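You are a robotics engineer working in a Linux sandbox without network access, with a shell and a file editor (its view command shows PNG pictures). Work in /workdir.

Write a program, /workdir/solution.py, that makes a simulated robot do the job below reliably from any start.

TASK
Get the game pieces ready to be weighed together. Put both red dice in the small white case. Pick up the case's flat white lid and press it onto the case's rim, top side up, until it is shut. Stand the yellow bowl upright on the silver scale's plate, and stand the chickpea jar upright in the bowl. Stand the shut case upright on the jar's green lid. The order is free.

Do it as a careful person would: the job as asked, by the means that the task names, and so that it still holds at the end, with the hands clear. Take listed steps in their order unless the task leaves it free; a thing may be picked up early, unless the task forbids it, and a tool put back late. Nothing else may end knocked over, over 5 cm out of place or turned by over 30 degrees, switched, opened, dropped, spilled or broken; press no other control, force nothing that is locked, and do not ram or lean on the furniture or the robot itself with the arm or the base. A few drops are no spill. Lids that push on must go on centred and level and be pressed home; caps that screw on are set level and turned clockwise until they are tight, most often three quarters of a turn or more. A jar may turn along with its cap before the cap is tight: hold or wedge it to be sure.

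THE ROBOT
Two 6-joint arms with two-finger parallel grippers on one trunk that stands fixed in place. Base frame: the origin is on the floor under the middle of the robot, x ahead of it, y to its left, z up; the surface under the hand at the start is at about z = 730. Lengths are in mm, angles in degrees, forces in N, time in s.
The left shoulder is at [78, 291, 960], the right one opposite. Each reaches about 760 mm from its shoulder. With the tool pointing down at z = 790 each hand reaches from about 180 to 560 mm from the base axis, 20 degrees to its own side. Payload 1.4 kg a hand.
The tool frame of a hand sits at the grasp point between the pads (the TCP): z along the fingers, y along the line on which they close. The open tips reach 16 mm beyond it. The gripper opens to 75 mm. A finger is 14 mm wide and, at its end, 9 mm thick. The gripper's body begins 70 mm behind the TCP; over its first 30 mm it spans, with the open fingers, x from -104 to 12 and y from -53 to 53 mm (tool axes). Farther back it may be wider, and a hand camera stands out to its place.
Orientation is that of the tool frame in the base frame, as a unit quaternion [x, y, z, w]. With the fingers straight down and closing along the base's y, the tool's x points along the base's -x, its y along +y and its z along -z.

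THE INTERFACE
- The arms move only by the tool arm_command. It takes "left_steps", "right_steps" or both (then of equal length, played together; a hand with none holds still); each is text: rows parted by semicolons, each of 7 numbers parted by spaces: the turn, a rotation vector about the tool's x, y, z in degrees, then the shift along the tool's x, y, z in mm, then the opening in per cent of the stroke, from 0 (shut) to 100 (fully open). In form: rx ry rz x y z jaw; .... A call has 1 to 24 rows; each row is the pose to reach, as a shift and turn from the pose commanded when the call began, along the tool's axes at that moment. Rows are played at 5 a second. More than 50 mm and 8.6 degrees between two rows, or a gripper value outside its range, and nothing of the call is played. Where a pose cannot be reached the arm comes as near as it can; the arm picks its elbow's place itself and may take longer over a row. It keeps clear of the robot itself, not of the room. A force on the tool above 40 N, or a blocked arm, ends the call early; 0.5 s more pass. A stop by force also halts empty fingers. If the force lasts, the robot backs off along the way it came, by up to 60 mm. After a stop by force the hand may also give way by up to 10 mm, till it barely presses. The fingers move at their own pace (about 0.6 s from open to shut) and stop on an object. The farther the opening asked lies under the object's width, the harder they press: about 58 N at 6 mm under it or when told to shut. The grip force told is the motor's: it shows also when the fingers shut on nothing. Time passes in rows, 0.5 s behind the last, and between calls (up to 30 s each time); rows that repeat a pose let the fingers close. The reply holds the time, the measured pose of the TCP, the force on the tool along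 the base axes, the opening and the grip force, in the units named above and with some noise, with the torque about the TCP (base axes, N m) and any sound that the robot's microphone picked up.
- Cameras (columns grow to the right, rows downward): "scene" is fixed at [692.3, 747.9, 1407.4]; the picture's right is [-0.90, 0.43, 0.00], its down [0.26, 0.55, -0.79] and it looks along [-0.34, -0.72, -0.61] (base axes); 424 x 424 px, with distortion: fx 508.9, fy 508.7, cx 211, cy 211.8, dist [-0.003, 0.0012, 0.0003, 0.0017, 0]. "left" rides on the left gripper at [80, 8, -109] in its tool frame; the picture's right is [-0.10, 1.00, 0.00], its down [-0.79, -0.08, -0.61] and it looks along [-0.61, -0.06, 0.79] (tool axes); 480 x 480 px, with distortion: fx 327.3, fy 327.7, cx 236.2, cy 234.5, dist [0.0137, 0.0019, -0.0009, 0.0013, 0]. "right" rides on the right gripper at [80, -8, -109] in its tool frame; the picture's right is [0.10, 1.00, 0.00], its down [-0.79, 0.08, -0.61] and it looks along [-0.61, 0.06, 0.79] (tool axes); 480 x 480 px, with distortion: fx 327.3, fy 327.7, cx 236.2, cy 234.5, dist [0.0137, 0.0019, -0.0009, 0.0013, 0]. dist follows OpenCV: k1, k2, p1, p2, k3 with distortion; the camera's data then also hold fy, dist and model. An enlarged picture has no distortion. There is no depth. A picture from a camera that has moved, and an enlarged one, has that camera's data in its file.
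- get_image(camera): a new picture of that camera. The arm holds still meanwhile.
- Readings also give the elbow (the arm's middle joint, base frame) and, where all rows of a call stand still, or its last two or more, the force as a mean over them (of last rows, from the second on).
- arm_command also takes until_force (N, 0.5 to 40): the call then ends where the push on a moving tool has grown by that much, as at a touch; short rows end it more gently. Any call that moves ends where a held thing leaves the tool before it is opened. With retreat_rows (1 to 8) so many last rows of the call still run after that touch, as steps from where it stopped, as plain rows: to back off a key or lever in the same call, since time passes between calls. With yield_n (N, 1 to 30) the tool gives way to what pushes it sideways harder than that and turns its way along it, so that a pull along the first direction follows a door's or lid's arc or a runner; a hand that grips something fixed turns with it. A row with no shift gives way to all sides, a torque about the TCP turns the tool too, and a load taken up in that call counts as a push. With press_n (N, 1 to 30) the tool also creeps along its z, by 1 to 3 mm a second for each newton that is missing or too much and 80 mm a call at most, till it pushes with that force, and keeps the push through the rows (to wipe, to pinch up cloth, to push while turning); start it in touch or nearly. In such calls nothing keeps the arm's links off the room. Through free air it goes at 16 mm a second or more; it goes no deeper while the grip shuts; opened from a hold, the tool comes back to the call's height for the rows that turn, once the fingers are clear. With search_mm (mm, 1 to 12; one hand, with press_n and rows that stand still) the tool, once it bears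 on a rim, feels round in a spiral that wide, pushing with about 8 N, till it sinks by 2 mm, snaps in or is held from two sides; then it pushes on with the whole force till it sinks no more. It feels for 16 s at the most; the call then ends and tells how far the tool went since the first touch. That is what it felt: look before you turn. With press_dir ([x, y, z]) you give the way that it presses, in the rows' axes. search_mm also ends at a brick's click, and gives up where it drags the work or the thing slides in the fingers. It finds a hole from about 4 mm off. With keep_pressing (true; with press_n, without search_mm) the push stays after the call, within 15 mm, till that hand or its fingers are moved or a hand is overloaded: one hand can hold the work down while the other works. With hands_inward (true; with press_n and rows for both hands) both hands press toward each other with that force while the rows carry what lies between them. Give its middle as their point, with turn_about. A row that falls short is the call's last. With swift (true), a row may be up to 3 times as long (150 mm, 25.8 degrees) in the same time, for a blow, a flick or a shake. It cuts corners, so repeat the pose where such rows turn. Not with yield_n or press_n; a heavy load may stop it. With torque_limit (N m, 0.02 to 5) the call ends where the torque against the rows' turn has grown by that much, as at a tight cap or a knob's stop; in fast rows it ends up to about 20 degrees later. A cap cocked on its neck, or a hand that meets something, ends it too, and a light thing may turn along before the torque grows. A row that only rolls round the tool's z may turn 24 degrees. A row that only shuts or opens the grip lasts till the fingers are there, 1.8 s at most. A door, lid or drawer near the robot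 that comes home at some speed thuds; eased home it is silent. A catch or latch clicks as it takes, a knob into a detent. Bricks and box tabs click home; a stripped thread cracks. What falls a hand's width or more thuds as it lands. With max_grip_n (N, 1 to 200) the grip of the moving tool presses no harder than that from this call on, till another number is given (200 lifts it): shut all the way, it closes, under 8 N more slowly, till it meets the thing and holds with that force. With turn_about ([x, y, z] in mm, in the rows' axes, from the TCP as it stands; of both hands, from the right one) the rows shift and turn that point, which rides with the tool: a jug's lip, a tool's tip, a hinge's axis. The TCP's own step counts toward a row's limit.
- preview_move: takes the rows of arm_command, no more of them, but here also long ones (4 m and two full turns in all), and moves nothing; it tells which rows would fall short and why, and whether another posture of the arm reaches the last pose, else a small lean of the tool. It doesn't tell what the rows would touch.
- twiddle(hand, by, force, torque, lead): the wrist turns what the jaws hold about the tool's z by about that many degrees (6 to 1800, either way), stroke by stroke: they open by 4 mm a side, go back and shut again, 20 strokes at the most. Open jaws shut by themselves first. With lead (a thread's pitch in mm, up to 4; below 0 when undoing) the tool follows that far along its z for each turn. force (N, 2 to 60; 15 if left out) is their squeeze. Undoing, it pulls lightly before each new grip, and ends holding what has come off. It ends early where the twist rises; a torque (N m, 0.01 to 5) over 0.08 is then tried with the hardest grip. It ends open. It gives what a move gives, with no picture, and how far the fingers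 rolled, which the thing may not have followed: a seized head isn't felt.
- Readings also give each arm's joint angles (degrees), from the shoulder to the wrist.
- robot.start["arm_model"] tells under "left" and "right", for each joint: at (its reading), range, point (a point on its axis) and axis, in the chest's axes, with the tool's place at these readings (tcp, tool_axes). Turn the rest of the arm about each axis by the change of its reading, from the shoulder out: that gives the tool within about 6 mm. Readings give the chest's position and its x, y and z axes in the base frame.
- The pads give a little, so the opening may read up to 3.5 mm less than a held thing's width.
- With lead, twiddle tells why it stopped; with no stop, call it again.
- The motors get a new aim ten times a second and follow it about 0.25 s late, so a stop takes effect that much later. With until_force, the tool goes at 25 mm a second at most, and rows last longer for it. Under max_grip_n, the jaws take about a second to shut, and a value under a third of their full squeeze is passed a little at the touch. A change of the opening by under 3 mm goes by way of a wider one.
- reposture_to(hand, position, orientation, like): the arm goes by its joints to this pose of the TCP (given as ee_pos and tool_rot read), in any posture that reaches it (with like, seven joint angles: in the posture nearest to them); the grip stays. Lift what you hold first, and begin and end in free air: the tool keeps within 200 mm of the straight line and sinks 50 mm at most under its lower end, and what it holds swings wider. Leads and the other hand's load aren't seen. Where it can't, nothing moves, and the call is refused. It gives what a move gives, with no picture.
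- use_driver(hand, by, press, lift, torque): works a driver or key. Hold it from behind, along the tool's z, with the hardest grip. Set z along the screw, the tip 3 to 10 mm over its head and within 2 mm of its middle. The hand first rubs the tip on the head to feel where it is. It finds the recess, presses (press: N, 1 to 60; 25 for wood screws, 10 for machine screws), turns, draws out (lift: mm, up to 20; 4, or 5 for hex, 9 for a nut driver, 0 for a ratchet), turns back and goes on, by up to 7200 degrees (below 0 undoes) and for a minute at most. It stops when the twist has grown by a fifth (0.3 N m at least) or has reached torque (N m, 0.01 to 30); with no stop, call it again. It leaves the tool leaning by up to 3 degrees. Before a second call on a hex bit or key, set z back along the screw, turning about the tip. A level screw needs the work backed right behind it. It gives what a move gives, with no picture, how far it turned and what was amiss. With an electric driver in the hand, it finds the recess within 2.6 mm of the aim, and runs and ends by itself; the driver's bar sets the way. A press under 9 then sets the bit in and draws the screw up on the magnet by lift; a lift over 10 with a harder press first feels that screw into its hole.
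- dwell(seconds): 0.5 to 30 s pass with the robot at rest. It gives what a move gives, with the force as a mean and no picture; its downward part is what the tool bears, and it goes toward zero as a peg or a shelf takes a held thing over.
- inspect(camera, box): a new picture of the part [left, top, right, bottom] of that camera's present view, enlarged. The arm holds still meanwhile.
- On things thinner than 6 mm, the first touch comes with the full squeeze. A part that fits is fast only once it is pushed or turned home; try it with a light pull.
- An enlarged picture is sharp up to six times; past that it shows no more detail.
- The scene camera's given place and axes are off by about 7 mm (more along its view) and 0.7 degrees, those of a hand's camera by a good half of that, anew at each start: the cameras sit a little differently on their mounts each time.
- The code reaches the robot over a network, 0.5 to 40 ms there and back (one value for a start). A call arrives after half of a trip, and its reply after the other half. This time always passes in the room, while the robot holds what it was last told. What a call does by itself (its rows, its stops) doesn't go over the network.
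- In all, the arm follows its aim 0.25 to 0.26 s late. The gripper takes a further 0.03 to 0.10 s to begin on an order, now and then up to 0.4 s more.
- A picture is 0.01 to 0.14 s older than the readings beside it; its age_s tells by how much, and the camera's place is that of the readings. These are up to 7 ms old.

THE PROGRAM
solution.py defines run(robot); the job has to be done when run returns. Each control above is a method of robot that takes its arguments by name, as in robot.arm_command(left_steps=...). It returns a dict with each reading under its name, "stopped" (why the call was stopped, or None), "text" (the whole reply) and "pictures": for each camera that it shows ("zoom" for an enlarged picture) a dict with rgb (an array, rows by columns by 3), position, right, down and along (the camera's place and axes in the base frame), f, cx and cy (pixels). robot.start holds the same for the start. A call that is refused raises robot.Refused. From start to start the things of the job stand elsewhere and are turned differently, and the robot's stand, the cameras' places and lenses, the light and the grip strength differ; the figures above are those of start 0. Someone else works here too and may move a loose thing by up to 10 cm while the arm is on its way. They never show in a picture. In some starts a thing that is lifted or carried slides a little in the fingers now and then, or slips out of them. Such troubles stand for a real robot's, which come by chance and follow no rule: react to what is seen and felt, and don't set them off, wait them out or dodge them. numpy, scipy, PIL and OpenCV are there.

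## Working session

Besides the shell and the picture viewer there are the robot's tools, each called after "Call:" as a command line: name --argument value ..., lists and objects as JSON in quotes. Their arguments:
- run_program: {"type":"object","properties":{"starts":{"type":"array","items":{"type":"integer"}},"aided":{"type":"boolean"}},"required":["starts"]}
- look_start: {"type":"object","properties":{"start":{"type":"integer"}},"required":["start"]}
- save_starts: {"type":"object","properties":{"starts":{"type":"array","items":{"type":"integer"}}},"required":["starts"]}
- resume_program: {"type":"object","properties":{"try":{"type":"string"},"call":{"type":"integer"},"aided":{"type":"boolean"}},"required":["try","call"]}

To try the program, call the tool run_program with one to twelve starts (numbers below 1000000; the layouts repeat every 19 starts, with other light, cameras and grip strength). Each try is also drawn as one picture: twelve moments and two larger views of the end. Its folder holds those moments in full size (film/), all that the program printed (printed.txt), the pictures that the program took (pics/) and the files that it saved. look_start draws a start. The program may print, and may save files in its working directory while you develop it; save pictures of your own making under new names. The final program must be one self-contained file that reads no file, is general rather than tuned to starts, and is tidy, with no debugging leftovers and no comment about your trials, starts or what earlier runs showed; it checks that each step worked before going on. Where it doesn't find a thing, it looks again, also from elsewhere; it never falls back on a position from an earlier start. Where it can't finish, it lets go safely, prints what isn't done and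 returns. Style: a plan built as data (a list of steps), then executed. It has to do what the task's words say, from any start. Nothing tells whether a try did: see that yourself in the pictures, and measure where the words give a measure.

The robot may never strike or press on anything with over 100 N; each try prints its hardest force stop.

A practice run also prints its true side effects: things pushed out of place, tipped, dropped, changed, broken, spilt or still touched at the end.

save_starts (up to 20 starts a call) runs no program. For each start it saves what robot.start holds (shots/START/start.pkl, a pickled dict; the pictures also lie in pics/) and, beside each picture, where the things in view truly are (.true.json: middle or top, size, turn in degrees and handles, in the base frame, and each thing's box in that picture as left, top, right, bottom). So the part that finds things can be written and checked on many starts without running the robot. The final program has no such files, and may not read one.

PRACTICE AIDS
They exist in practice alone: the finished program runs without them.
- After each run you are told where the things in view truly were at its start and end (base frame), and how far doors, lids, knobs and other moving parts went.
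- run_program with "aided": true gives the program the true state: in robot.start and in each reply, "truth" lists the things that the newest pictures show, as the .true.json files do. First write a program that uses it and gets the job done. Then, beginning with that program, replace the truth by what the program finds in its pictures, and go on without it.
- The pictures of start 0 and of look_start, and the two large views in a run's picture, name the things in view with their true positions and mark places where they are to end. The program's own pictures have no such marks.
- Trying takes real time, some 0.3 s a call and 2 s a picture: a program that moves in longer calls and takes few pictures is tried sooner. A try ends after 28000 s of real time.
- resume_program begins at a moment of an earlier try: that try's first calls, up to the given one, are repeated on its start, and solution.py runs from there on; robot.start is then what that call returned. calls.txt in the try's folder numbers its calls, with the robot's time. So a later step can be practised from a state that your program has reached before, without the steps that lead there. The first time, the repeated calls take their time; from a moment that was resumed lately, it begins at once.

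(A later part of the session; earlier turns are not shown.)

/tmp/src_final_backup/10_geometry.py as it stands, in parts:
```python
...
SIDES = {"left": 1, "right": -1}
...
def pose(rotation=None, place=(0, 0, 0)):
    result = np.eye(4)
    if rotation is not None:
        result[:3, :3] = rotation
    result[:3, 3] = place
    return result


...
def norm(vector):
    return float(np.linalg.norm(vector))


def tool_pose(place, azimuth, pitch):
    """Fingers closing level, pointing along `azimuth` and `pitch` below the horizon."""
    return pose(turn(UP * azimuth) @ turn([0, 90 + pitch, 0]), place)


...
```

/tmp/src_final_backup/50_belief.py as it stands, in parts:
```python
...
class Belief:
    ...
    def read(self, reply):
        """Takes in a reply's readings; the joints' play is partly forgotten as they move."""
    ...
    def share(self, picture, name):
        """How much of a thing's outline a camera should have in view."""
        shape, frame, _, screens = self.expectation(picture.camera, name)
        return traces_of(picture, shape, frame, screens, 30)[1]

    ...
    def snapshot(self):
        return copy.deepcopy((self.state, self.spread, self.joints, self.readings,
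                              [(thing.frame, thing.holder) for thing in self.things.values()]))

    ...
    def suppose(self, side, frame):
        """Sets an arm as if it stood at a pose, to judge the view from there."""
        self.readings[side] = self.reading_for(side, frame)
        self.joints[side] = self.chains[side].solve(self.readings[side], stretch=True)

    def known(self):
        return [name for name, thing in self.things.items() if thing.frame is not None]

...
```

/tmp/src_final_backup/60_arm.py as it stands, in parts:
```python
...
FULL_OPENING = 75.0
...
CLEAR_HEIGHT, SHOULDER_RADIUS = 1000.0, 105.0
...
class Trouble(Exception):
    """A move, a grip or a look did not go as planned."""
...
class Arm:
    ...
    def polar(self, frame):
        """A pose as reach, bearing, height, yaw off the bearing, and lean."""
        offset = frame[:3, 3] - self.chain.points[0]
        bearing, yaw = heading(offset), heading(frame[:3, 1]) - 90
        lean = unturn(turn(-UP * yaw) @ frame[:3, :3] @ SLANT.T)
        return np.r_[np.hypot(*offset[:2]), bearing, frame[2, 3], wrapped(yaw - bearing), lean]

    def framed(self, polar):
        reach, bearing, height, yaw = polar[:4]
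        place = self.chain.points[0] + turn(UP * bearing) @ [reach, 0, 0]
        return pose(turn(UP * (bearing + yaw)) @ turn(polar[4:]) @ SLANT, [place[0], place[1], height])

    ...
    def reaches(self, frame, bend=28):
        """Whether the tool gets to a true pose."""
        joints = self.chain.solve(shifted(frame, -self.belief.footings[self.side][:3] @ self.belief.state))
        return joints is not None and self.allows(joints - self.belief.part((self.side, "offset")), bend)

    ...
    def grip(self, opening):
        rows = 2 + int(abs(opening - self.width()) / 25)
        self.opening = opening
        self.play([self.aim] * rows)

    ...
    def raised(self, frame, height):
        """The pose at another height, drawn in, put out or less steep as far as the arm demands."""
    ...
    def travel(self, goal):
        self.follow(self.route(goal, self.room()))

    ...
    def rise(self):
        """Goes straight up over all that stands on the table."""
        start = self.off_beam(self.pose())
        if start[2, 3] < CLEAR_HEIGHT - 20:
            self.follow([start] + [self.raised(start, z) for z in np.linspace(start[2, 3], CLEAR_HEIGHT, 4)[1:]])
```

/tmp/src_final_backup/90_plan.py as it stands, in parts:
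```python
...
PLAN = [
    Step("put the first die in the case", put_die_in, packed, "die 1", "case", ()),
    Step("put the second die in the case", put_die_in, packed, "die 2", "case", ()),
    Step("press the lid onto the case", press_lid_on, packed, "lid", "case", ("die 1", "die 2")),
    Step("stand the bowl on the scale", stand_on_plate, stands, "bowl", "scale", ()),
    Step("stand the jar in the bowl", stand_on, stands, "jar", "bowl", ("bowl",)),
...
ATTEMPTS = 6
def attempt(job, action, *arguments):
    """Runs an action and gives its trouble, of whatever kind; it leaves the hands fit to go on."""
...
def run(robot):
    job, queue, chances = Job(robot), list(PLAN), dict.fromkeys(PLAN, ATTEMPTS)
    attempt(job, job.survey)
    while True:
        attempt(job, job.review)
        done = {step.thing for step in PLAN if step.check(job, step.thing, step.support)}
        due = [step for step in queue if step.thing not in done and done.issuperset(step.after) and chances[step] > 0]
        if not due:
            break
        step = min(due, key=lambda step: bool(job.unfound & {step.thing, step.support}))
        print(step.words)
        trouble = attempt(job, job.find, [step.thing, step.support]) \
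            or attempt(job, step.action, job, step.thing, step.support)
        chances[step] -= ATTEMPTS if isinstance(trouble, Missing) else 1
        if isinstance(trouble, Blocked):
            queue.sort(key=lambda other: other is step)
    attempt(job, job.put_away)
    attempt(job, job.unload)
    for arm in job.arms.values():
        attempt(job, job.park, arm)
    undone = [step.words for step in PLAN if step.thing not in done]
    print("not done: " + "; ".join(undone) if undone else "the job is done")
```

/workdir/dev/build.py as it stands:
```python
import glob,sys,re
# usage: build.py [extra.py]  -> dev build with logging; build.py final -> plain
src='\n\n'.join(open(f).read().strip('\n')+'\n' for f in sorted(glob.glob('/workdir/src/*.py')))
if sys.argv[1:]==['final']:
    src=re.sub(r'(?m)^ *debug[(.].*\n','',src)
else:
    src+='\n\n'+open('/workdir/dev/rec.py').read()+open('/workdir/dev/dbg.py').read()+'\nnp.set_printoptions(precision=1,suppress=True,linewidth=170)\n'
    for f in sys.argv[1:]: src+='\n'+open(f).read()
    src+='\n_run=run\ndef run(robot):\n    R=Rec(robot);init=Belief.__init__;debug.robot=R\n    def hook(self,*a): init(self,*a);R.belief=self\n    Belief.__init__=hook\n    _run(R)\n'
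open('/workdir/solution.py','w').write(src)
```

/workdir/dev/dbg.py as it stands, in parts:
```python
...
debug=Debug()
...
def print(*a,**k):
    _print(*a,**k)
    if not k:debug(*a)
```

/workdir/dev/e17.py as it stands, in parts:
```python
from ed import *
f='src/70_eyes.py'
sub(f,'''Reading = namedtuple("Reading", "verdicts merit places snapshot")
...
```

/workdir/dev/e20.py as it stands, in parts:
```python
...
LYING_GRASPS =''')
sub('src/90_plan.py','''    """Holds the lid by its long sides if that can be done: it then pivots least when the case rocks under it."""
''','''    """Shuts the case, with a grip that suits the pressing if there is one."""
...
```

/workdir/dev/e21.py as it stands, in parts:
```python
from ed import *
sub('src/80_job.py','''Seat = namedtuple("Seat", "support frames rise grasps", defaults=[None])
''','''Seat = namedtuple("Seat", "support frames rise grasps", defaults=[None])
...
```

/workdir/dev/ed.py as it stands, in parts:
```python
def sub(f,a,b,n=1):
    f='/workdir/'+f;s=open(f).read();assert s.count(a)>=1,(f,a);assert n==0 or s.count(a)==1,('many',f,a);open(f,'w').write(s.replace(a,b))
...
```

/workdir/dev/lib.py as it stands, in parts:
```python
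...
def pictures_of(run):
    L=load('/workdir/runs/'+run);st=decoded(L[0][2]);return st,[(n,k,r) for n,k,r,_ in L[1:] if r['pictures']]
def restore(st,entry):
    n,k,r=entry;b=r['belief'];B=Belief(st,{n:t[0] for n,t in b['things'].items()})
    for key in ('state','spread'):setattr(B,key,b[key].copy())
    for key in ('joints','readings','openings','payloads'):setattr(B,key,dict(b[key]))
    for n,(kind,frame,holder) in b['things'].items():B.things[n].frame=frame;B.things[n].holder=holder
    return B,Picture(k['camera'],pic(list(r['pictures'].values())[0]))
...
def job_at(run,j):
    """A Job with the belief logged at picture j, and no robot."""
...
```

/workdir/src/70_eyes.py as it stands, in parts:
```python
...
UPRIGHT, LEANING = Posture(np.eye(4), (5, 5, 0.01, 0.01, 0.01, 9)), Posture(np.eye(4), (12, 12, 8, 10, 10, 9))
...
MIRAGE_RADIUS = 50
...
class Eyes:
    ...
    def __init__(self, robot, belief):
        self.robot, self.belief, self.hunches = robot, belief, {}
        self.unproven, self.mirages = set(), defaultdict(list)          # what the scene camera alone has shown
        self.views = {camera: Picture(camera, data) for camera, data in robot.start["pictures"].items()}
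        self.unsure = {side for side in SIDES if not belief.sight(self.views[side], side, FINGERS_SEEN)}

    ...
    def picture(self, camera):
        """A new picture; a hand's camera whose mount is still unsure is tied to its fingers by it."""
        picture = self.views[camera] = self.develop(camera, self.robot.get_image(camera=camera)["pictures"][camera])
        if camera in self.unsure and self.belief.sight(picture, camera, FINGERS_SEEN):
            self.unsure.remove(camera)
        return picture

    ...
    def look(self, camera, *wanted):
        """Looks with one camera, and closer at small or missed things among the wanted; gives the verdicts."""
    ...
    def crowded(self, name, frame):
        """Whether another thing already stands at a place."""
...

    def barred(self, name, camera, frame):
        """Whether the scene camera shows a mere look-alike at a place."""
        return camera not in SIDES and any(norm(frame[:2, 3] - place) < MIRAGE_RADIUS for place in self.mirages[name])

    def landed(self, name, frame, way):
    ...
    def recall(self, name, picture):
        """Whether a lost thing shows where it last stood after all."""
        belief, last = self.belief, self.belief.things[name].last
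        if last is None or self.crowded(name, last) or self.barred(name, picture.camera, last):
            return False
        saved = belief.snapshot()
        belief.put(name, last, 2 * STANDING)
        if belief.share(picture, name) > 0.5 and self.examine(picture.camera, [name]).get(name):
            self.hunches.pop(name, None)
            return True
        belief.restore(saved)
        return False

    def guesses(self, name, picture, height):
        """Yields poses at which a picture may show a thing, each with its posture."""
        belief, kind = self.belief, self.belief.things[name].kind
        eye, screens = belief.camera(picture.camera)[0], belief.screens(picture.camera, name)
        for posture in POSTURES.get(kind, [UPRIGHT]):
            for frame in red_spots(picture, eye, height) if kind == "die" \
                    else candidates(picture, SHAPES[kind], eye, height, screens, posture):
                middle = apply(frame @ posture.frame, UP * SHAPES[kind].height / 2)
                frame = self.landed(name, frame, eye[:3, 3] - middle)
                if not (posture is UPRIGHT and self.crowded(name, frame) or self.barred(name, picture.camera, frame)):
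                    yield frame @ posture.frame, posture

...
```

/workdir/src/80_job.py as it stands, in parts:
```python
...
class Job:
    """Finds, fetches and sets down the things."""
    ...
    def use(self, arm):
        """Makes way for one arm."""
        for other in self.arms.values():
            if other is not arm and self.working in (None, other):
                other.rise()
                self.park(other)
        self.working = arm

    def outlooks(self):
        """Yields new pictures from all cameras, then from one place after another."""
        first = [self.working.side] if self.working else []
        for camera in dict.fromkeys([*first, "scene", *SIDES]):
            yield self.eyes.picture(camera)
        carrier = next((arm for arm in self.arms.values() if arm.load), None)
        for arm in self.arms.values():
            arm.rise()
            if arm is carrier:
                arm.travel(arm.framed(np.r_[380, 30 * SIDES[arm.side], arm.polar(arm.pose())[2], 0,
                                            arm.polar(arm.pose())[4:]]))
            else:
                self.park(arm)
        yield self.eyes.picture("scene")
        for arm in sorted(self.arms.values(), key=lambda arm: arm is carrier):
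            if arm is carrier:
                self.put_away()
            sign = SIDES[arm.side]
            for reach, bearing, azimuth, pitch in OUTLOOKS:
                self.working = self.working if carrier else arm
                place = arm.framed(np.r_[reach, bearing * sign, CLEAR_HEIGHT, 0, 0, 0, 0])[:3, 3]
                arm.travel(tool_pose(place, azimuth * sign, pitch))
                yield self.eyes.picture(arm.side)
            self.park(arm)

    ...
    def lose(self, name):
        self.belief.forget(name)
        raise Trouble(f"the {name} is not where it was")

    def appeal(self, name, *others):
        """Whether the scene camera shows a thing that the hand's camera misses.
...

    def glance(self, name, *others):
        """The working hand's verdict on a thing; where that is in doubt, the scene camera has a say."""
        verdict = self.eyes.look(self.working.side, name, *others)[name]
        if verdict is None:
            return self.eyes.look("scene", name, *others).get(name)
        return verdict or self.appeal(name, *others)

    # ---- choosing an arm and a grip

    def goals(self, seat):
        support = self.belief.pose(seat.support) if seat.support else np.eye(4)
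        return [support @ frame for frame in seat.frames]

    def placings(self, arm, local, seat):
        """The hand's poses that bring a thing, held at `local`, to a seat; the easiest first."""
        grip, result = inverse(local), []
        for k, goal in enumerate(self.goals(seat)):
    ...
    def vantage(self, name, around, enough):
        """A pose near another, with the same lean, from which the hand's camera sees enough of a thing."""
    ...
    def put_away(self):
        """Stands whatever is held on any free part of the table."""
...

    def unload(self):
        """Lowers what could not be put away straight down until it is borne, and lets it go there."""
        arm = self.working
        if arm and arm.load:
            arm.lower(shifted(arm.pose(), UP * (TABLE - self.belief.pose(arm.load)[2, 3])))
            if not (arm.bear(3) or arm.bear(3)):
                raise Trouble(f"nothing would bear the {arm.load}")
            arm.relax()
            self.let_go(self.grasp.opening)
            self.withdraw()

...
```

```bash
cd /workdir; python3 - <<'E'
import sys;sys.path.insert(0,'dev')
from ed import sub
sub('src/80_job.py','''    # ---- choosing an arm and a grip
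''','''    def visit(self, name):
        """Has the nearer hand's camera bear out a thing, with nothing in the hand to hide it."""
        frame = self.belief.pose(name)
        arm = min(self.arms.values(), key=lambda arm: arm.polar(frame)[0])
        reach, bearing = arm.polar(frame)[:2]
        place = arm.framed(np.r_[np.clip(reach - 110, 270, 500), bearing, CLEAR_HEIGHT, 0, 0, 0, 0])[:3, 3]
        self.use(arm)
        arm.grip(FULL_OPENING)
        arm.travel(self.vantage(name, arm.raised(tool_pose(place, bearing, 80), CLEAR_HEIGHT), 0.75))
        if not (self.eyes.look(arm.side, name)[name] or self.appeal(name)):
            self.lose(name)

    # ---- choosing an arm and a grip
''')
sub('src/80_job.py','''        self.put_away()
        choice, rest =''','''        self.put_away()
        if seat.support in self.eyes.unproven:
            self.visit(seat.support)
        choice, rest =''')
import re
s=open('src/30_edges.py').read() if False else None
E
grep -n "if score and middle is not None" src/*.py
cat > dev/x_visit.py <<'E'

def run(robot):
    job=Job(robot);attempt(job,job.survey);B=job.belief
    print('unproven',sorted(job.eyes.unproven))
    for name in ('scale','case','scale'):
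        for k in range(3):
            attempt(job,job.review)
            if name not in B.known():break
            before=B.pose(name)[:2,3];debug('visit',name,before)
            if not attempt(job,job.visit,name):break
        print(name,'tries',k+1,before,B.pose(name)[:2,3] if name in B.known() else None)
        if name=='case':break
E
cd dev; cat > t_visit.py <<'E'
from lib import *
import glob
for run in sorted(glob.glob('/workdir/runs/03[78]_*'))[:19]+['/workdir/runs/041_start309']:
    run=run.split('/')[-1];st,P=pictures_of(run)
    j=next(j for j,e in enumerate(P) if all(t[1] is not None for t in e[2]['belief']['things'].values()) and e[1]['camera']!='scene')
    J=job_at(run,j);B=J.belief;out=[]
    for name in ('scale','case'):
        frame=B.pose(name);arm=min(J.arms.values(),key=lambda a:a.polar(frame)[0]);reach,bearing=arm.polar(frame)[:2];J.working=arm
        place=arm.framed(np.r_[np.clip(reach-110,270,500),bearing,CLEAR_HEIGHT,0,0,0,0])[:3,3]
        g=J.vantage(name,arm.raised(tool_pose(place,bearing,80),CLEAR_HEIGHT),0.75);sv=B.snapshot();B.suppose(arm.side,g)
        out.append(f"{name} {arm.side[0]} r{reach:.0f} {arm.polar(g).round(0)[[0,1,2,3,5]]} share {B.share(J.eyes.views[arm.side],name):.2f} {arm.reaches(g)}");B.restore(sv)
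    print(run,' | '.join(out))
E
python3 t_visit.py
```

```text
src/30_vision.py:267:        if score and middle is not None:
037_start175 scale r r606 [ 481.   22. 1000.    0.   10.] share 0.98 True | case r r462 [ 352.   37. 1000.    0.   20.] share 1.00 True
037_start176 scale r r641 [ 485.   27. 1000.    0.   10.] share 0.98 True | case r r457 [ 347.   14. 1000.    0.   20.] share 1.00 True
037_start177 scale r r549 [ 394.   19. 1000.    0.   20.] share 0.99 True | case l r396 [ 286.  -34. 1000.    0.   20.] share 1.00 True
037_start178 scale r r533 [ 393.   23. 1000.    0.   20.] share 0.99 True | case r r390 [ 280.   43. 1000.    0.   20.] share 1.00 True
037_start179 scale r r452 [ 342.  -23. 1000.    0.   20.] share 1.00 True | case r r337 [ 270.    9. 1000.    0.   20.] share 1.00 True
037_start180 scale r r519 [ 394.  -21. 1000.   -0.   20.] share 1.00 True | case r r424 [ 314.   14. 1000.    0.   20.] share 1.00 True
037_start181 scale r r608 [ 433.   29. 1000.    0.   10.] share 1.00 True | case r r374 [ 270.   19. 1000.    0.   20.] share 1.00 True
037_start182 scale r r596 [ 396.   13. 1000.    0.   20.] share 0.97 True | case r r351 [ 270.   27. 1000.    0.   20.] share 1.00 True
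037_start183 scale r r524 [ 399.   18. 1000.    0.   20.] share 1.00 True | case r r354 [ 270.   33. 1000.    0.   20.] share 1.00 True
037_start184 scale l r710 [ 485.  -23. 1000.    0.   10.] share 1.00 True | case l r512 [ 402.  -32. 1000.    0.   20.] share 1.00 True
037_start185 scale r r646 [ 485.   12. 1000.    0.   10.] share 1.00 True | case l r454 [ 344.  -39. 1000.    0.   20.] share 1.00 True
037_start186 scale r r687 [ 485.   25. 1000.    0.   10.] share 1.00 True | case r r441 [ 331.   37. 1000.    0.   20.] share 1.00 True
038_start1001 scale l r709 [ 485.  -23. 1000.    0.   10.] share 1.00 True | case l r514 [ 389.  -32. 1000.    0.   20.] share 1.00 True
038_start187 scale r r551 [ 396.   19. 1000.    0.   20.] share 0.99 True | case r r336 [ 270.   38. 1000.    0.   20.] share 1.00 True
038_start188 scale r r638 [ 485.   24. 1000.    0.   10.] share 1.00 True | case l r398 [ 288.  -40. 1000.    0.   20.] share 1.00 True
038_start189 scale r r715 [ 485.   22. 1000.    0.   10.] share 1.00 True | case l r467 [ 357.  -40. 1000.    0.   20.] share 1.00 True
038_start190 scale r r624 [ 485.   23. 1000.    0.   10.] share 1.00 True | case r r439 [ 329.   41. 1000.    0.   20.] share 1.00 True
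038_start191 scale r r631 [ 485.   25. 1000.    0.   10.] share 0.97 True | case r r365 [ 270.   13. 1000.    0.   20.] share 1.00 True
038_start192 scale r r519 [ 394.   18. 1000.    0.   20.] share 1.00 True | case r r355 [ 270.   43. 1000.    0.   20.] share 1.00 True
041_start309 scale l r184 [ 132.   26. 1000.   25.   20.] share 0.65 True | case r r453 [ 343.   11. 1000.    0.   20.] share 1.00 True
```

```bash
cd /workdir; python3 dev/build.py dev/x_visit.py
```

```text
(no output)
```

Call:
run_program --starts '[309,400,401,402,403,405,406,407,408,409,410,411]' --aided true

```text
start 309: the program ran to its end; ended at 85 s after 51 calls; force stops 0; side effects: none; picture: runs/043_start309/film.png
truly, at the start (base frame, mm): dice middle [422.0, -190.0, 738.0], turned 121.0 degrees; small case middle [509.0, -198.0, 765.0], turned 179.0 degrees; dice middle [303.0, -24.0, 738.0], turned 161.0 degrees; bowl middle [627.0, -306.0, 758.0], turned 179.0 degrees; kitchen scale pan top [657.0, -15.0, 748.0], turned -90.0 degrees; chickpea jar middle [525.0, 255.0, 784.0], turned 5.0 degrees; chickpea jar lid middle [525.0, 255.0, 834.0], turned 5.0 degrees; small case lid middle [430.0, 6.0, 735.0], turned -90.0 degrees; kitchen scale tare button middle [553.0, -70.0, 749.0], slid to -0.0 (shut 0.0, open 2.0)
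truly, at the end (base frame, mm): dice middle [422.0, -190.0, 738.0], turned 121.0 degrees; small case middle [509.0, -198.0, 765.0], turned 179.0 degrees; dice middle [303.0, -24.0, 738.0], turned 161.0 degrees; bowl middle [627.0, -306.0, 758.0], turned 179.0 degrees; kitchen scale pan top [657.0, -15.0, 748.0], turned -90.0 degrees; chickpea jar middle [525.0, 255.0, 784.0], turned 5.0 degrees; chickpea jar lid middle [525.0, 255.0, 834.0], turned 5.0 degrees; kitchen scale tare button middle [553.0, -70.0, 749.0], slid to -0.0 (shut 0.0, open 2.0); small case lid middle [430.0, 6.0, 735.0], turned -90.0 degrees; kitchen scale middle [639.0, -15.0, 739.0], turned -90.0 degrees
truly, parts that move: kitchen scale tare button slides from 0 (shut) to 2 (open) mm: -0 at the start, -0 to -0 on the way, -0 at the end
unproven ['bowl', 'case', 'die 1', 'jar', 'scale']
  trouble: the scale is not where it was
scale tries 2 [633.7 -16.6] [634.4 -18.3]
case tries 1 [ 507.4 -203. ] [ 507.7 -200.7]

start 400: the program ran to its end; ended at 50 s after 28 calls; force stops 0; side effects: none; picture: runs/043_start400/film.png
truly, at the start (base frame, mm): dice middle [447.0, -85.0, 738.0], turned 146.0 degrees; small case middle [416.0, -215.0, 765.0], turned 162.0 degrees; dice middle [479.0, -16.0, 738.0], turned -151.0 degrees; bowl middle [550.0, -281.0, 758.0], turned 25.0 degrees; kitchen scale pan top [647.0, -21.0, 748.0], turned -90.0 degrees; chickpea jar middle [418.0, 277.0, 784.0], turned 75.0 degrees; chickpea jar lid middle [418.0, 277.0, 834.0], turned 75.0 degrees; small case lid middle [420.0, 0.0, 735.0], turned -90.0 degrees; kitchen scale tare button middle [543.0, -76.0, 749.0], slid to -0.0 (shut 0.0, open 2.0); kitchen scale middle [629.0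, -21.0, 739.0], turned -90.0 degrees
truly, at the end (base frame, mm): dice middle [447.0, -85.0, 738.0], turned 146.0 degrees; small case middle [416.0, -215.0, 765.0], turned 162.0 degrees; dice middle [479.0, -16.0, 738.0], turned -151.0 degrees; bowl middle [550.0, -281.0, 758.0], turned 25.0 degrees; kitchen scale pan top [647.0, -21.0, 748.0], turned -90.0 degrees; chickpea jar middle [418.0, 277.0, 784.0], turned 75.0 degrees; chickpea jar lid middle [418.0, 277.0, 834.0], turned 75.0 degrees; small case lid middle [420.0, 0.0, 735.0], turned -90.0 degrees; kitchen scale tare button middle [543.0, -76.0, 749.0], slid to -0.0 (shut 0.0, open 2.0)
truly, parts that move: kitchen scale tare button slides from 0 (shut) to 2 (open) mm: -0 at the start, -0 to -0 on the way, -0 at the end
unproven ['die 1', 'die 2']
scale tries 1 [632.4 -23.5] [631.9 -22.3]
case tries 1 [ 418.4 -215.8] [ 419.4 -216. ]

start 401: the program ran to its end; ended at 41 s after 21 calls; force stops 0; side effects: none; picture: runs/043_start401/film.png
truly, at the start (base frame, mm): dice middle [378.0, -119.0, 738.0], turned 159.0 degrees; small case middle [324.0, -57.0, 765.0], turned 17.0 degrees; dice middle [279.0, 55.0, 738.0], turned 111.0 degrees; bowl middle [453.0, -367.0, 758.0], turned 41.0 degrees; kitchen scale pan top [572.0, -145.0, 748.0], turned -135.0 degrees; chickpea jar middle [462.0, 138.0, 784.0], turned 108.0 degrees; chickpea jar lid middle [462.0, 138.0, 834.0], turned 108.0 degrees; kitchen scale tare button middle [460.0, -110.0, 749.0], slid to -0.0 (shut 0.0, open 2.0); small case lid middle [426.0, 30.0, 735.0], turned -135.0 degrees; kitchen scale middle [559.0, -132.0, 739.0], turned -135.0 degrees
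truly, at the end (base frame, mm): dice middle [378.0, -119.0, 738.0], turned 159.0 degrees; small case middle [324.0, -57.0, 765.0], turned 17.0 degrees; dice middle [279.0, 55.0, 738.0], turned 111.0 degrees; bowl middle [453.0, -367.0, 758.0], turned 41.0 degrees; kitchen scale pan top [572.0, -145.0, 748.0], turned -135.0 degrees; chickpea jar middle [462.0, 138.0, 784.0], turned 108.0 degrees; chickpea jar lid middle [462.0, 138.0, 834.0], turned 108.0 degrees; kitchen scale tare button middle [460.0, -110.0, 749.0], slid to -0.0 (shut 0.0, open 2.0); small case lid middle [426.0, 30.0, 735.0], turned -135.0 degrees; kitchen scale middle [559.0, -132.0, 739.0], turned -135.0 degrees
truly, parts that move: kitchen scale tare button slides from 0 (shut) to 2 (open) mm: -0 at the start, -0 to -0 on the way, -0 at the end
unproven []
scale tries 1 [ 561.3 -137.2] [ 561.8 -136.5]
case tries 1 [326.4 -58.8] [326.2 -58.8]

start 402: the program ran to its end; ended at 43 s after 21 calls; force stops 0; side effects: none; picture: runs/043_start402/film.png
truly, at the start (base frame, mm): dice middle [430.0, -49.0, 738.0], turned -94.0 degrees; small case middle [387.0, -28.0, 765.0], turned 31.0 degrees; dice middle [542.0, 229.0, 738.0], turned -114.0 degrees; bowl middle [528.0, -289.0, 758.0], turned -14.0 degrees; kitchen scale pan top [680.0, -37.0, 748.0], turned -135.0 degrees; chickpea jar middle [759.0, 219.0, 784.0], turned 116.0 degrees; chickpea jar lid middle [759.0, 219.0, 834.0], turned 116.0 degrees; small case lid middle [535.0, 139.0, 735.0], turned -135.0 degrees; kitchen scale tare button middle [568.0, -2.0, 749.0], slid to -0.0 (shut 0.0, open 2.0)
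truly, at the end (base frame, mm): dice middle [430.0, -49.0, 738.0], turned -94.0 degrees; small case middle [387.0, -28.0, 765.0], turned 31.0 degrees; dice middle [542.0, 229.0, 738.0], turned -114.0 degrees; bowl middle [528.0, -289.0, 758.0], turned -14.0 degrees; kitchen scale pan top [680.0, -37.0, 748.0], turned -135.0 degrees; chickpea jar middle [759.0, 219.0, 784.0], turned 116.0 degrees; chickpea jar lid middle [759.0, 219.0, 834.0], turned 116.0 degrees; kitchen scale tare button middle [568.0, -2.0, 749.0], slid to -0.0 (shut 0.0, open 2.0); small case lid middle [535.0, 139.0, 735.0], turned -135.0 degrees; kitchen scale middle [668.0, -24.0, 739.0], turned -135.0 degrees
truly, parts that move: kitchen scale tare button slides from 0 (shut) to 2 (open) mm: -0 at the start, -0 to -0 on the way, -0 at the end
unproven ['jar']
scale tries 1 [667.9 -28.9] [668.2 -28.3]
case tries 1 [389.1 -28.8] [388.9 -29. ]

start 403: the program ran to its end; ended at 41 s after 21 calls; force stops 0; side effects: none; picture: runs/043_start403/film.png
truly, at the start (base frame, mm): dice middle [317.0, -65.0, 738.0], turned 2.0 degrees; small case middle [418.0, -25.0, 765.0], turned 77.0 degrees; dice middle [284.0, -26.0, 738.0], turned -169.0 degrees; bowl middle [448.0, -189.0, 758.0], turned -21.0 degrees; kitchen scale pan top [629.0, -88.0, 748.0], turned -135.0 degrees; chickpea jar middle [664.0, 285.0, 784.0], turned -85.0 degrees; chickpea jar lid middle [664.0, 285.0, 834.0], turned -85.0 degrees; small case lid middle [484.0, 88.0, 735.0], turned -135.0 degrees; kitchen scale tare button middle [517.0, -53.0, 749.0], slid to -0.0 (shut 0.0, open 2.0); kitchen scale middle [617.0, -75.0, 739.0], turned -135.0 degrees
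truly, at the end (base frame, mm): dice middle [317.0, -65.0, 738.0], turned 2.0 degrees; small case middle [418.0, -25.0, 765.0], turned 77.0 degrees; dice middle [284.0, -26.0, 738.0], turned -169.0 degrees; bowl middle [448.0, -189.0, 758.0], turned -21.0 degrees; kitchen scale pan top [629.0, -88.0, 748.0], turned -135.0 degrees; chickpea jar middle [664.0, 285.0, 784.0], turned -85.0 degrees; chickpea jar lid middle [664.0, 285.0, 834.0], turned -85.0 degrees; kitchen scale tare button middle [517.0, -53.0, 749.0], slid to -0.0 (shut 0.0, open 2.0); small case lid middle [484.0, 88.0, 735.0], turned -135.0 degrees; kitchen scale middle [617.0, -75.0, 739.0], turned -135.0 degrees
truly, parts that move: kitchen scale tare button slides from 0 (shut) to 2 (open) mm: -0 at the start, -0 to -0 on the way, -0 at the end
unproven ['jar']
scale tries 1 [616.9 -77.6] [617.  -76.7]
case tries 1 [418.  -25.1] [417.3 -25. ]

start 405: the program ran to its end; ended at 50 s after 28 calls; force stops 0; side effects: none; picture: runs/043_start405/film.png
truly, at the start (base frame, mm): dice middle [190.0, -87.0, 738.0], turned -41.0 degrees; small case middle [389.0, 81.0, 765.0], turned -140.0 degrees; dice middle [399.0, 11.0, 738.0], turned 19.0 degrees; bowl middle [372.0, -329.0, 758.0], turned 151.0 degrees; kitchen scale pan top [598.0, -132.0, 748.0], turned -135.0 degrees; chickpea jar middle [547.0, 154.0, 784.0], turned 177.0 degrees; chickpea jar lid middle [547.0, 154.0, 834.0], turned 177.0 degrees; small case lid middle [452.0, 43.0, 735.0], turned -135.0 degrees; kitchen scale tare button middle [485.0, -97.0, 749.0], slid to -0.0 (shut 0.0, open 2.0); kitchen scale middle [585.0, -119.0, 739.0], turned -135.0 degrees
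truly, at the end (base frame, mm): dice middle [190.0, -87.0, 738.0], turned -41.0 degrees; small case middle [389.0, 81.0, 765.0], turned -140.0 degrees; dice middle [399.0, 11.0, 738.0], turned 19.0 degrees; bowl middle [372.0, -329.0, 758.0], turned 151.0 degrees; kitchen scale pan top [598.0, -132.0, 748.0], turned -135.0 degrees; chickpea jar middle [547.0, 154.0, 784.0], turned 177.0 degrees; chickpea jar lid middle [547.0, 154.0, 834.0], turned 177.0 degrees; small case lid middle [452.0, 43.0, 735.0], turned -135.0 degrees; kitchen scale tare button middle [485.0, -97.0, 749.0], slid to -0.0 (shut 0.0, open 2.0)
truly, parts that move: kitchen scale tare button slides from 0 (shut) to 2 (open) mm: -0 at the start, -0 to -0 on the way, -0 at the end
unproven ['die 2']
scale tries 1 [ 581.1 -125.6] [ 581.7 -125.1]
case tries 1 [388.  76.] [388.2  76. ]

start 406: the program ran to its end; ended at 42 s after 21 calls; force stops 0; side effects: none; picture: runs/043_start406/film.png
truly, at the start (base frame, mm): dice middle [215.0, -120.0, 738.0], turned -105.0 degrees; small case middle [346.0, -30.0, 765.0], turned 20.0 degrees; dice middle [373.0, 45.0, 738.0], turned -160.0 degrees; bowl middle [383.0, -261.0, 758.0], turned 111.0 degrees; kitchen scale pan top [567.0, -102.0, 748.0], turned -135.0 degrees; chickpea jar middle [632.0, 84.0, 784.0], turned -111.0 degrees; chickpea jar lid middle [632.0, 84.0, 834.0], turned -111.0 degrees; kitchen scale tare button middle [455.0, -67.0, 749.0], slid to -0.0 (shut 0.0, open 2.0); small case lid middle [421.0, 74.0, 735.0], turned -135.0 degrees; kitchen scale middle [554.0, -89.0, 739.0], turned -135.0 degrees
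truly, at the end (base frame, mm): dice middle [215.0, -120.0, 738.0], turned -105.0 degrees; small case middle [346.0, -30.0, 765.0], turned 20.0 degrees; dice middle [373.0, 45.0, 738.0], turned -160.0 degrees; bowl middle [383.0, -261.0, 758.0], turned 111.0 degrees; kitchen scale pan top [567.0, -102.0, 748.0], turned -135.0 degrees; chickpea jar middle [632.0, 84.0, 784.0], turned -111.0 degrees; chickpea jar lid middle [632.0, 84.0, 834.0], turned -111.0 degrees; kitchen scale tare button middle [455.0, -67.0, 749.0], slid to -0.0 (shut 0.0, open 2.0); small case lid middle [421.0, 74.0, 735.0], turned -135.0 degrees; kitchen scale middle [554.0, -89.0, 739.0], turned -135.0 degrees
truly, parts that move: kitchen scale tare button slides from 0 (shut) to 2 (open) mm: -0 at the start, -0 to -0 on the way, -0 at the end
unproven ['jar']
scale tries 1 [556.3 -89.3] [556.3 -88.5]
case tries 1 [348.5 -28.3] [347.4 -27.8]

start 407: the program ran to its end; ended at 45 s after 21 calls; force stops 0; side effects: none; picture: runs/043_start407/film.png
truly, at the start (base frame, mm): dice middle [251.0, -331.0, 738.0], turned 46.0 degrees; small case middle [399.0, -258.0, 765.0], turned 172.0 degrees; dice middle [364.0, -326.0, 738.0], turned -130.0 degrees; bowl middle [284.0, -533.0, 758.0], turned -66.0 degrees; kitchen scale pan top [485.0, -507.0, 748.0], turned 180.0 degrees; chickpea jar middle [678.0, -184.0, 784.0], turned 93.0 degrees; chickpea jar lid middle [678.0, -184.0, 834.0], turned 93.0 degrees; kitchen scale tare button middle [430.0, -403.0, 749.0], slid to -0.0 (shut 0.0, open 2.0); kitchen scale middle [485.0, -489.0, 739.0], turned 180.0 degrees; small case lid middle [506.0, -280.0, 735.0], turned 180.0 degrees
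truly, at the end (base frame, mm): dice middle [251.0, -331.0, 738.0], turned 46.0 degrees; small case middle [399.0, -258.0, 765.0], turned 172.0 degrees; dice middle [364.0, -326.0, 738.0], turned -130.0 degrees; bowl middle [284.0, -533.0, 758.0], turned -66.0 degrees; kitchen scale pan top [485.0, -507.0, 748.0], turned 180.0 degrees; chickpea jar middle [678.0, -184.0, 784.0], turned 93.0 degrees; chickpea jar lid middle [678.0, -184.0, 834.0], turned 93.0 degrees; kitchen scale tare button middle [430.0, -403.0, 749.0], slid to -0.0 (shut 0.0, open 2.0); small case lid middle [506.0, -280.0, 735.0], turned 180.0 degrees; kitchen scale middle [485.0, -489.0, 739.0], turned 180.0 degrees
truly, parts that move: kitchen scale tare button slides from 0 (shut) to 2 (open) mm: -0 at the start, -0 to -0 on the way, -0 at the end
unproven ['jar']
scale tries 1 [ 485.1 -488.6] [ 486.  -488.8]
case tries 1 [ 399.9 -257.1] [ 399.2 -257.1]

start 408: the program ran to its end; ended at 37 s after 21 calls; force stops 0; side effects: none; picture: runs/043_start408/film.png
truly, at the start (base frame, mm): dice middle [377.0, -160.0, 738.0], turned -32.0 degrees; small case middle [467.0, -202.0, 765.0], turned -20.0 degrees; dice middle [533.0, -185.0, 738.0], turned -41.0 degrees; bowl middle [188.0, -518.0, 758.0], turned -77.0 degrees; kitchen scale pan top [539.0, -507.0, 748.0], turned -180.0 degrees; chickpea jar middle [716.0, -175.0, 784.0], turned 64.0 degrees; chickpea jar lid middle [716.0, -175.0, 834.0], turned 64.0 degrees; kitchen scale tare button middle [484.0, -403.0, 749.0], slid to -0.0 (shut 0.0, open 2.0); kitchen scale middle [539.0, -489.0, 739.0], turned -180.0 degrees; small case lid middle [560.0, -280.0, 735.0], turned -180.0 degrees
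truly, at the end (base frame, mm): dice middle [377.0, -160.0, 738.0], turned -32.0 degrees; small case middle [467.0, -202.0, 765.0], turned -20.0 degrees; dice middle [533.0, -185.0, 738.0], turned -41.0 degrees; bowl middle [188.0, -518.0, 758.0], turned -77.0 degrees; kitchen scale pan top [539.0, -507.0, 748.0], turned -180.0 degrees; chickpea jar middle [716.0, -175.0, 784.0], turned 64.0 degrees; chickpea jar lid middle [716.0, -175.0, 834.0], turned 64.0 degrees; kitchen scale tare button middle [484.0, -403.0, 749.0], slid to -0.0 (shut 0.0, open 2.0); small case lid middle [560.0, -280.0, 735.0], turned -180.0 degrees; kitchen scale middle [539.0, -489.0, 739.0], turned -180.0 degrees
truly, parts that move: kitchen scale tare button slides from 0 (shut) to 2 (open) mm: -0 at the start, -0 to -0 on the way, -0 at the end
unproven ['die 1', 'die 2', 'jar']
scale tries 1 [ 534.6 -487.8] [ 535.4 -486.8]
case tries 1 [ 462.8 -200. ] [ 462.8 -199.5]

start 409: the program ran to its end; ended at 39 s after 22 calls; force stops 0; side effects: none; picture: runs/043_start409/film.png
truly, at the start (base frame, mm): dice middle [362.0, -39.0, 738.0], turned -152.0 degrees; small case middle [409.0, -171.0, 765.0], turned 26.0 degrees; dice middle [278.0, -121.0, 738.0], turned -131.0 degrees; bowl middle [649.0, -185.0, 758.0], turned 8.0 degrees; kitchen scale pan top [607.0, 3.0, 748.0], turned -90.0 degrees; chickpea jar middle [472.0, 169.0, 784.0], turned -74.0 degrees; chickpea jar lid middle [472.0, 169.0, 834.0], turned -74.0 degrees; small case lid middle [380.0, 24.0, 735.0], turned -90.0 degrees; kitchen scale tare button middle [503.0, -52.0, 749.0], slid to -0.0 (shut 0.0, open 2.0); kitchen scale middle [589.0, 3.0, 739.0], turned -90.0 degrees
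truly, at the end (base frame, mm): dice middle [362.0, -39.0, 738.0], turned -152.0 degrees; small case middle [409.0, -171.0, 765.0], turned 26.0 degrees; dice middle [278.0, -121.0, 738.0], turned -131.0 degrees; bowl middle [649.0, -185.0, 758.0], turned 8.0 degrees; kitchen scale pan top [607.0, 3.0, 748.0], turned -90.0 degrees; chickpea jar middle [472.0, 169.0, 784.0], turned -74.0 degrees; chickpea jar lid middle [472.0, 169.0, 834.0], turned -74.0 degrees; kitchen scale tare button middle [503.0, -52.0, 749.0], slid to -0.0 (shut 0.0, open 2.0); small case lid middle [380.0, 24.0, 735.0], turned -90.0 degrees; kitchen scale middle [589.0, 3.0, 739.0], turned -90.0 degrees
truly, parts that move: kitchen scale tare button slides from 0 (shut) to 2 (open) mm: -0 at the start, -0 to -0 on the way, -0 at the end
unproven []
scale tries 1 [591.    1.1] [591.    1.1]
case tries 1 [ 411.  -170.8] [ 410.5 -170.1]

start 410: the program ran to its end; ended at 41 s after 21 calls; force stops 0; side effects: none; picture: runs/043_start410/film.png
truly, at the start (base frame, mm): dice middle [413.0, -124.0, 738.0], turned 162.0 degrees; small case middle [363.0, -148.0, 765.0], turned -40.0 degrees; dice middle [340.0, -25.0, 738.0], turned -100.0 degrees; bowl middle [415.0, -385.0, 758.0], turned -93.0 degrees; kitchen scale pan top [648.0, -183.0, 748.0], turned -135.0 degrees; chickpea jar middle [473.0, 93.0, 784.0], turned -125.0 degrees; chickpea jar lid middle [473.0, 93.0, 834.0], turned -126.0 degrees; small case lid middle [503.0, -8.0, 735.0], turned -135.0 degrees; kitchen scale tare button middle [536.0, -148.0, 749.0], slid to -0.0 (shut 0.0, open 2.0)
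truly, at the end (base frame, mm): dice middle [413.0, -124.0, 738.0], turned 162.0 degrees; small case middle [363.0, -148.0, 765.0], turned -40.0 degrees; dice middle [340.0, -25.0, 738.0], turned -100.0 degrees; bowl middle [415.0, -385.0, 758.0], turned -93.0 degrees; kitchen scale pan top [648.0, -183.0, 748.0], turned -135.0 degrees; chickpea jar middle [473.0, 93.0, 784.0], turned -125.0 degrees; chickpea jar lid middle [473.0, 93.0, 834.0], turned -126.0 degrees; kitchen scale tare button middle [536.0, -148.0, 749.0], slid to -0.0 (shut 0.0, open 2.0); small case lid middle [503.0, -8.0, 735.0], turned -135.0 degrees; kitchen scale middle [636.0, -170.0, 739.0], turned -135.0 degrees
truly, parts that move: kitchen scale tare button slides from 0 (shut) to 2 (open) mm: -0 at the start, -0 to -0 on the way, -0 at the end
unproven []
scale tries 1 [ 633.9 -168.5] [ 634.2 -168.6]
case tries 1 [ 362.9 -150.1] [ 361.9 -149.3]

start 411: the program ran to its end; ended at 43 s after 21 calls; force stops 0; side effects: none; picture: runs/043_start411/film.png
truly, at the start (base frame, mm): dice middle [380.0, -38.0, 738.0], turned 73.0 degrees; small case middle [351.0, -100.0, 765.0], turned -133.0 degrees; dice middle [320.0, -47.0, 738.0], turned -143.0 degrees; bowl middle [395.0, -247.0, 758.0], turned -40.0 degrees; kitchen scale pan top [569.0, -148.0, 748.0], turned -135.0 degrees; chickpea jar middle [597.0, 223.0, 784.0], turned -114.0 degrees; chickpea jar lid middle [597.0, 223.0, 834.0], turned -115.0 degrees; kitchen scale tare button middle [456.0, -114.0, 749.0], slid to -0.0 (shut 0.0, open 2.0); small case lid middle [423.0, 27.0, 735.0], turned -135.0 degrees; kitchen scale middle [556.0, -136.0, 739.0], turned -135.0 degrees
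truly, at the end (base frame, mm): dice middle [380.0, -38.0, 738.0], turned 73.0 degrees; small case middle [351.0, -100.0, 765.0], turned -133.0 degrees; dice middle [320.0, -47.0, 738.0], turned -143.0 degrees; bowl middle [395.0, -247.0, 758.0], turned -40.0 degrees; kitchen scale pan top [569.0, -148.0, 748.0], turned -135.0 degrees; chickpea jar middle [597.0, 223.0, 784.0], turned -114.0 degrees; chickpea jar lid middle [597.0, 223.0, 834.0], turned -115.0 degrees; kitchen scale tare button middle [456.0, -114.0, 749.0], slid to -0.0 (shut 0.0, open 2.0); small case lid middle [423.0, 27.0, 735.0], turned -135.0 degrees; kitchen scale middle [556.0, -136.0, 739.0], turned -135.0 degrees
truly, parts that move: kitchen scale tare button slides from 0 (shut) to 2 (open) mm: -0 at the start, -0 to -0 on the way, -0 at the end
unproven []
scale tries 1 [ 554.9 -134.5] [ 555.5 -133.4]
case tries 1 [352.1 -96.6] [351.3 -96.6]
```

```bash
cd /workdir; grep -c "" runs/0[2-4][0-9]_*/printed.txt | wc -l; grep -H "out of reach" runs/0[2-4][0-9]_*/printed.txt | cut -d: -f1 | sort | uniq -c; echo; cat runs/03[3-9]_*/printed.txt runs/040_*/printed.txt | grep trouble | sed 's/row [0-9]*/row N/' | sort | uniq -c | sort -rn; grep -v "search" runs/043_start309/debug.txt | tail -22 | cut -c1-170
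```

```text
232
      1 runs/026_start116/printed.txt
      1 runs/031_start135/printed.txt
      6 runs/034_start167/printed.txt
      1 runs/034_start172/printed.txt
      5 runs/041_start309/printed.txt
      7 runs/042_start309/printed.txt

     23   trouble: the lid needed another grip
      7   trouble: the die 1 is not where it was
      7   trouble: a pose is out of reach
      5   trouble: the bowl is not where it was
      4   trouble: the lid is not where it was
      4   trouble: the jar needed another grip
      3   trouble: the die 2 is not where it was
      2   trouble: the case is not where it was
      2   trouble: can't find the bowl
      1   trouble: the lid did not snap home
      1   trouble: the lid can't get there as it is held
      1   trouble: the fingers did not get round the die 1
      1   trouble: the bowl needed another grip
      1   trouble: stopped in row N (right hand): the held thing left the tool; the commanded pose is now the measured one
      1   trouble: stopped in row N (left hand): the held thing left the tool; the commanded pose is now the measured one
      1   trouble: dev time limit
      1   trouble: can't find the case
      1     trouble = attempt(job, job.find, [step.thing, step.support]) \
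      1     debug.odd(trouble)
   #18 s bowl+0.71/1.0/3 jar-0.45/1.0/-1 case+0.74/1.0/2 lid+0.73/1.0/1 scale+0.86/0.9/4
   #19 s jar+0.79/1.0/1
visit scale [180.2 446.1]
   #20 l jar+0.97/0.3/3 scale-0.53/0.7/-1
   #21 l scale-0.36/0.7/-1 (again)-0.45/0.7/-1
   #22 s scale+0.84/0.9/5
MIRAGE scale [178.7 448.4]
  trouble: the scale is not where it was
   #23 s bowl+0.69/1.0/2 jar+0.53/1.0/2 case+0.73/1.0/2 lid+0.73/1.0/1
   #24 l jar+0.99/0.5/1
   #25 l scale-0.46/0.7/-1 (again)-0.37/0.7/-1
   #32 s bowl+0.70/1.0/2 jar+0.53/1.0/3 case+0.73/1.0/2 lid+0.73/1.0/1
found scale scene [633.7 -16.6 730. ] 
visit scale [633.7 -16.6]
   #34 r jar+0.89/0.6/2 scale+0.81/1.0/7
scale tries 2 [633.7 -16.6] [634.4 -18.3]
   #35 s bowl+0.70/1.0/2 jar-0.40/1.0/-1 case+0.76/1.0/2 lid+0.76/1.0/1 scale+0.94/0.8/4
   #36 s jar+0.78/1.0/2
visit case [ 507.4 -203. ]
   #37 r bowl+0.83/0.8/2 case+0.87/1.0/8 lid+0.89/1.0/2 die 1+0.96/1.0/3 scale+0.80/0.8/4
   #38 r case+0.91/1.0/5
case tries 1 [ 507.4 -203. ] [ 507.7 -200.7]
```

```bash
cd /workdir; python3 - <<'E'
import sys;sys.path.insert(0,'dev')
from ed import sub
sub('src/70_eyes.py','''    def barred(self, name, camera, frame):
        """Whether the scene camera shows a mere look-alike at a place."""
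        return camera not in SIDES and any(norm(frame[:2, 3] - place) < MIRAGE_RADIUS for place in self.mirages[name])
''','''    def refuted(self, name, frame):
        """Whether what the scene camera shows at a place has proved a mere look-alike."""
        return any(norm(frame[:2, 3] - place) < MIRAGE_RADIUS for place in self.mirages[name])
''')
sub('src/70_eyes.py','''self.barred(name, picture.camera, last)''','''self.refuted(name, last)''')
sub('src/70_eyes.py','''                if not (posture is UPRIGHT and self.crowded(name, frame) or self.barred(name, picture.camera, frame)):
''','''                if (posture is not UPRIGHT or not self.crowded(name, frame)) \\
                        and (picture.camera in SIDES or not self.refuted(name, frame)):
''')
sub('src/70_eyes.py','''        self.unproven, self.mirages = set(), defaultdict(list)          # what the scene camera alone has shown
''','''        self.unproven = set()          # the things that the scene camera alone has shown
        self.mirages = defaultdict(list)          # the places where it shows look-alikes of them
''')
sub('src/80_job.py','''    def unload(self):''','''    def give_up_grip(self):
        """Puts away what is held, from high up, to take it in some other way."""
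        arm = self.working
        if arm and arm.load:
            self.failed.append((arm.load, arm.side, self.grasp.frame))
            arm.rise()
            self.put_away()

    def unload(self):''')
sub('src/90_plan.py','''    job, queue, chances = Job(robot), list(PLAN), dict.fromkeys(PLAN, ATTEMPTS)
''','''    job, queue, chances, former = Job(robot), list(PLAN), dict.fromkeys(PLAN, ATTEMPTS), None
''')
sub('src/90_plan.py','''        if isinstance(trouble, Blocked):
''','''        if trouble and str(trouble) == str(former):
            attempt(job, job.give_up_grip)
        former = trouble
        if isinstance(trouble, Blocked):
''')
E
sed -n '/^def run/,$p' src/90_plan.py
cat > dev/x_twice.py <<'E'

_home_in=Job.home_in;_left={'die 2':2,'bowl':2}
def home_in(self,goal,seat,height,tolerance):
    n=self.working.load
    if seat.support and _left.get(n):
        _left[n]-=1;raise Trouble('injected')
    return _home_in(self,goal,seat,height,tolerance)
Job.home_in=home_in
E
python3 dev/build.py dev/x_twice.py
```

```text
def run(robot):
    job, queue, chances, former = Job(robot), list(PLAN), dict.fromkeys(PLAN, ATTEMPTS), None
    attempt(job, job.survey)
    while True:
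        attempt(job, job.review)
        done = {step.thing for step in PLAN if step.check(job, step.thing, step.support)}
        due = [step for step in queue if step.thing not in done and done.issuperset(step.after) and chances[step] > 0]
        if not due:
            break
        step = min(due, key=lambda step: bool(job.unfound & {step.thing, step.support}))
        print(step.words)
        trouble = attempt(job, job.find, [step.thing, step.support]) \
            or attempt(job, step.action, job, step.thing, step.support)
        chances[step] -= ATTEMPTS if isinstance(trouble, Missing) else 1
        if trouble and str(trouble) == str(former):
            attempt(job, job.give_up_grip)
        former = trouble
        if isinstance(trouble, Blocked):
            queue.sort(key=lambda other: other is step)
    attempt(job, job.put_away)
    attempt(job, job.unload)
    for arm in job.arms.values():
        attempt(job, job.park, arm)
    undone = [step.words for step in PLAN if step.thing not in done]
    print("not done: " + "; ".join(undone) if undone else "the job is done")
```

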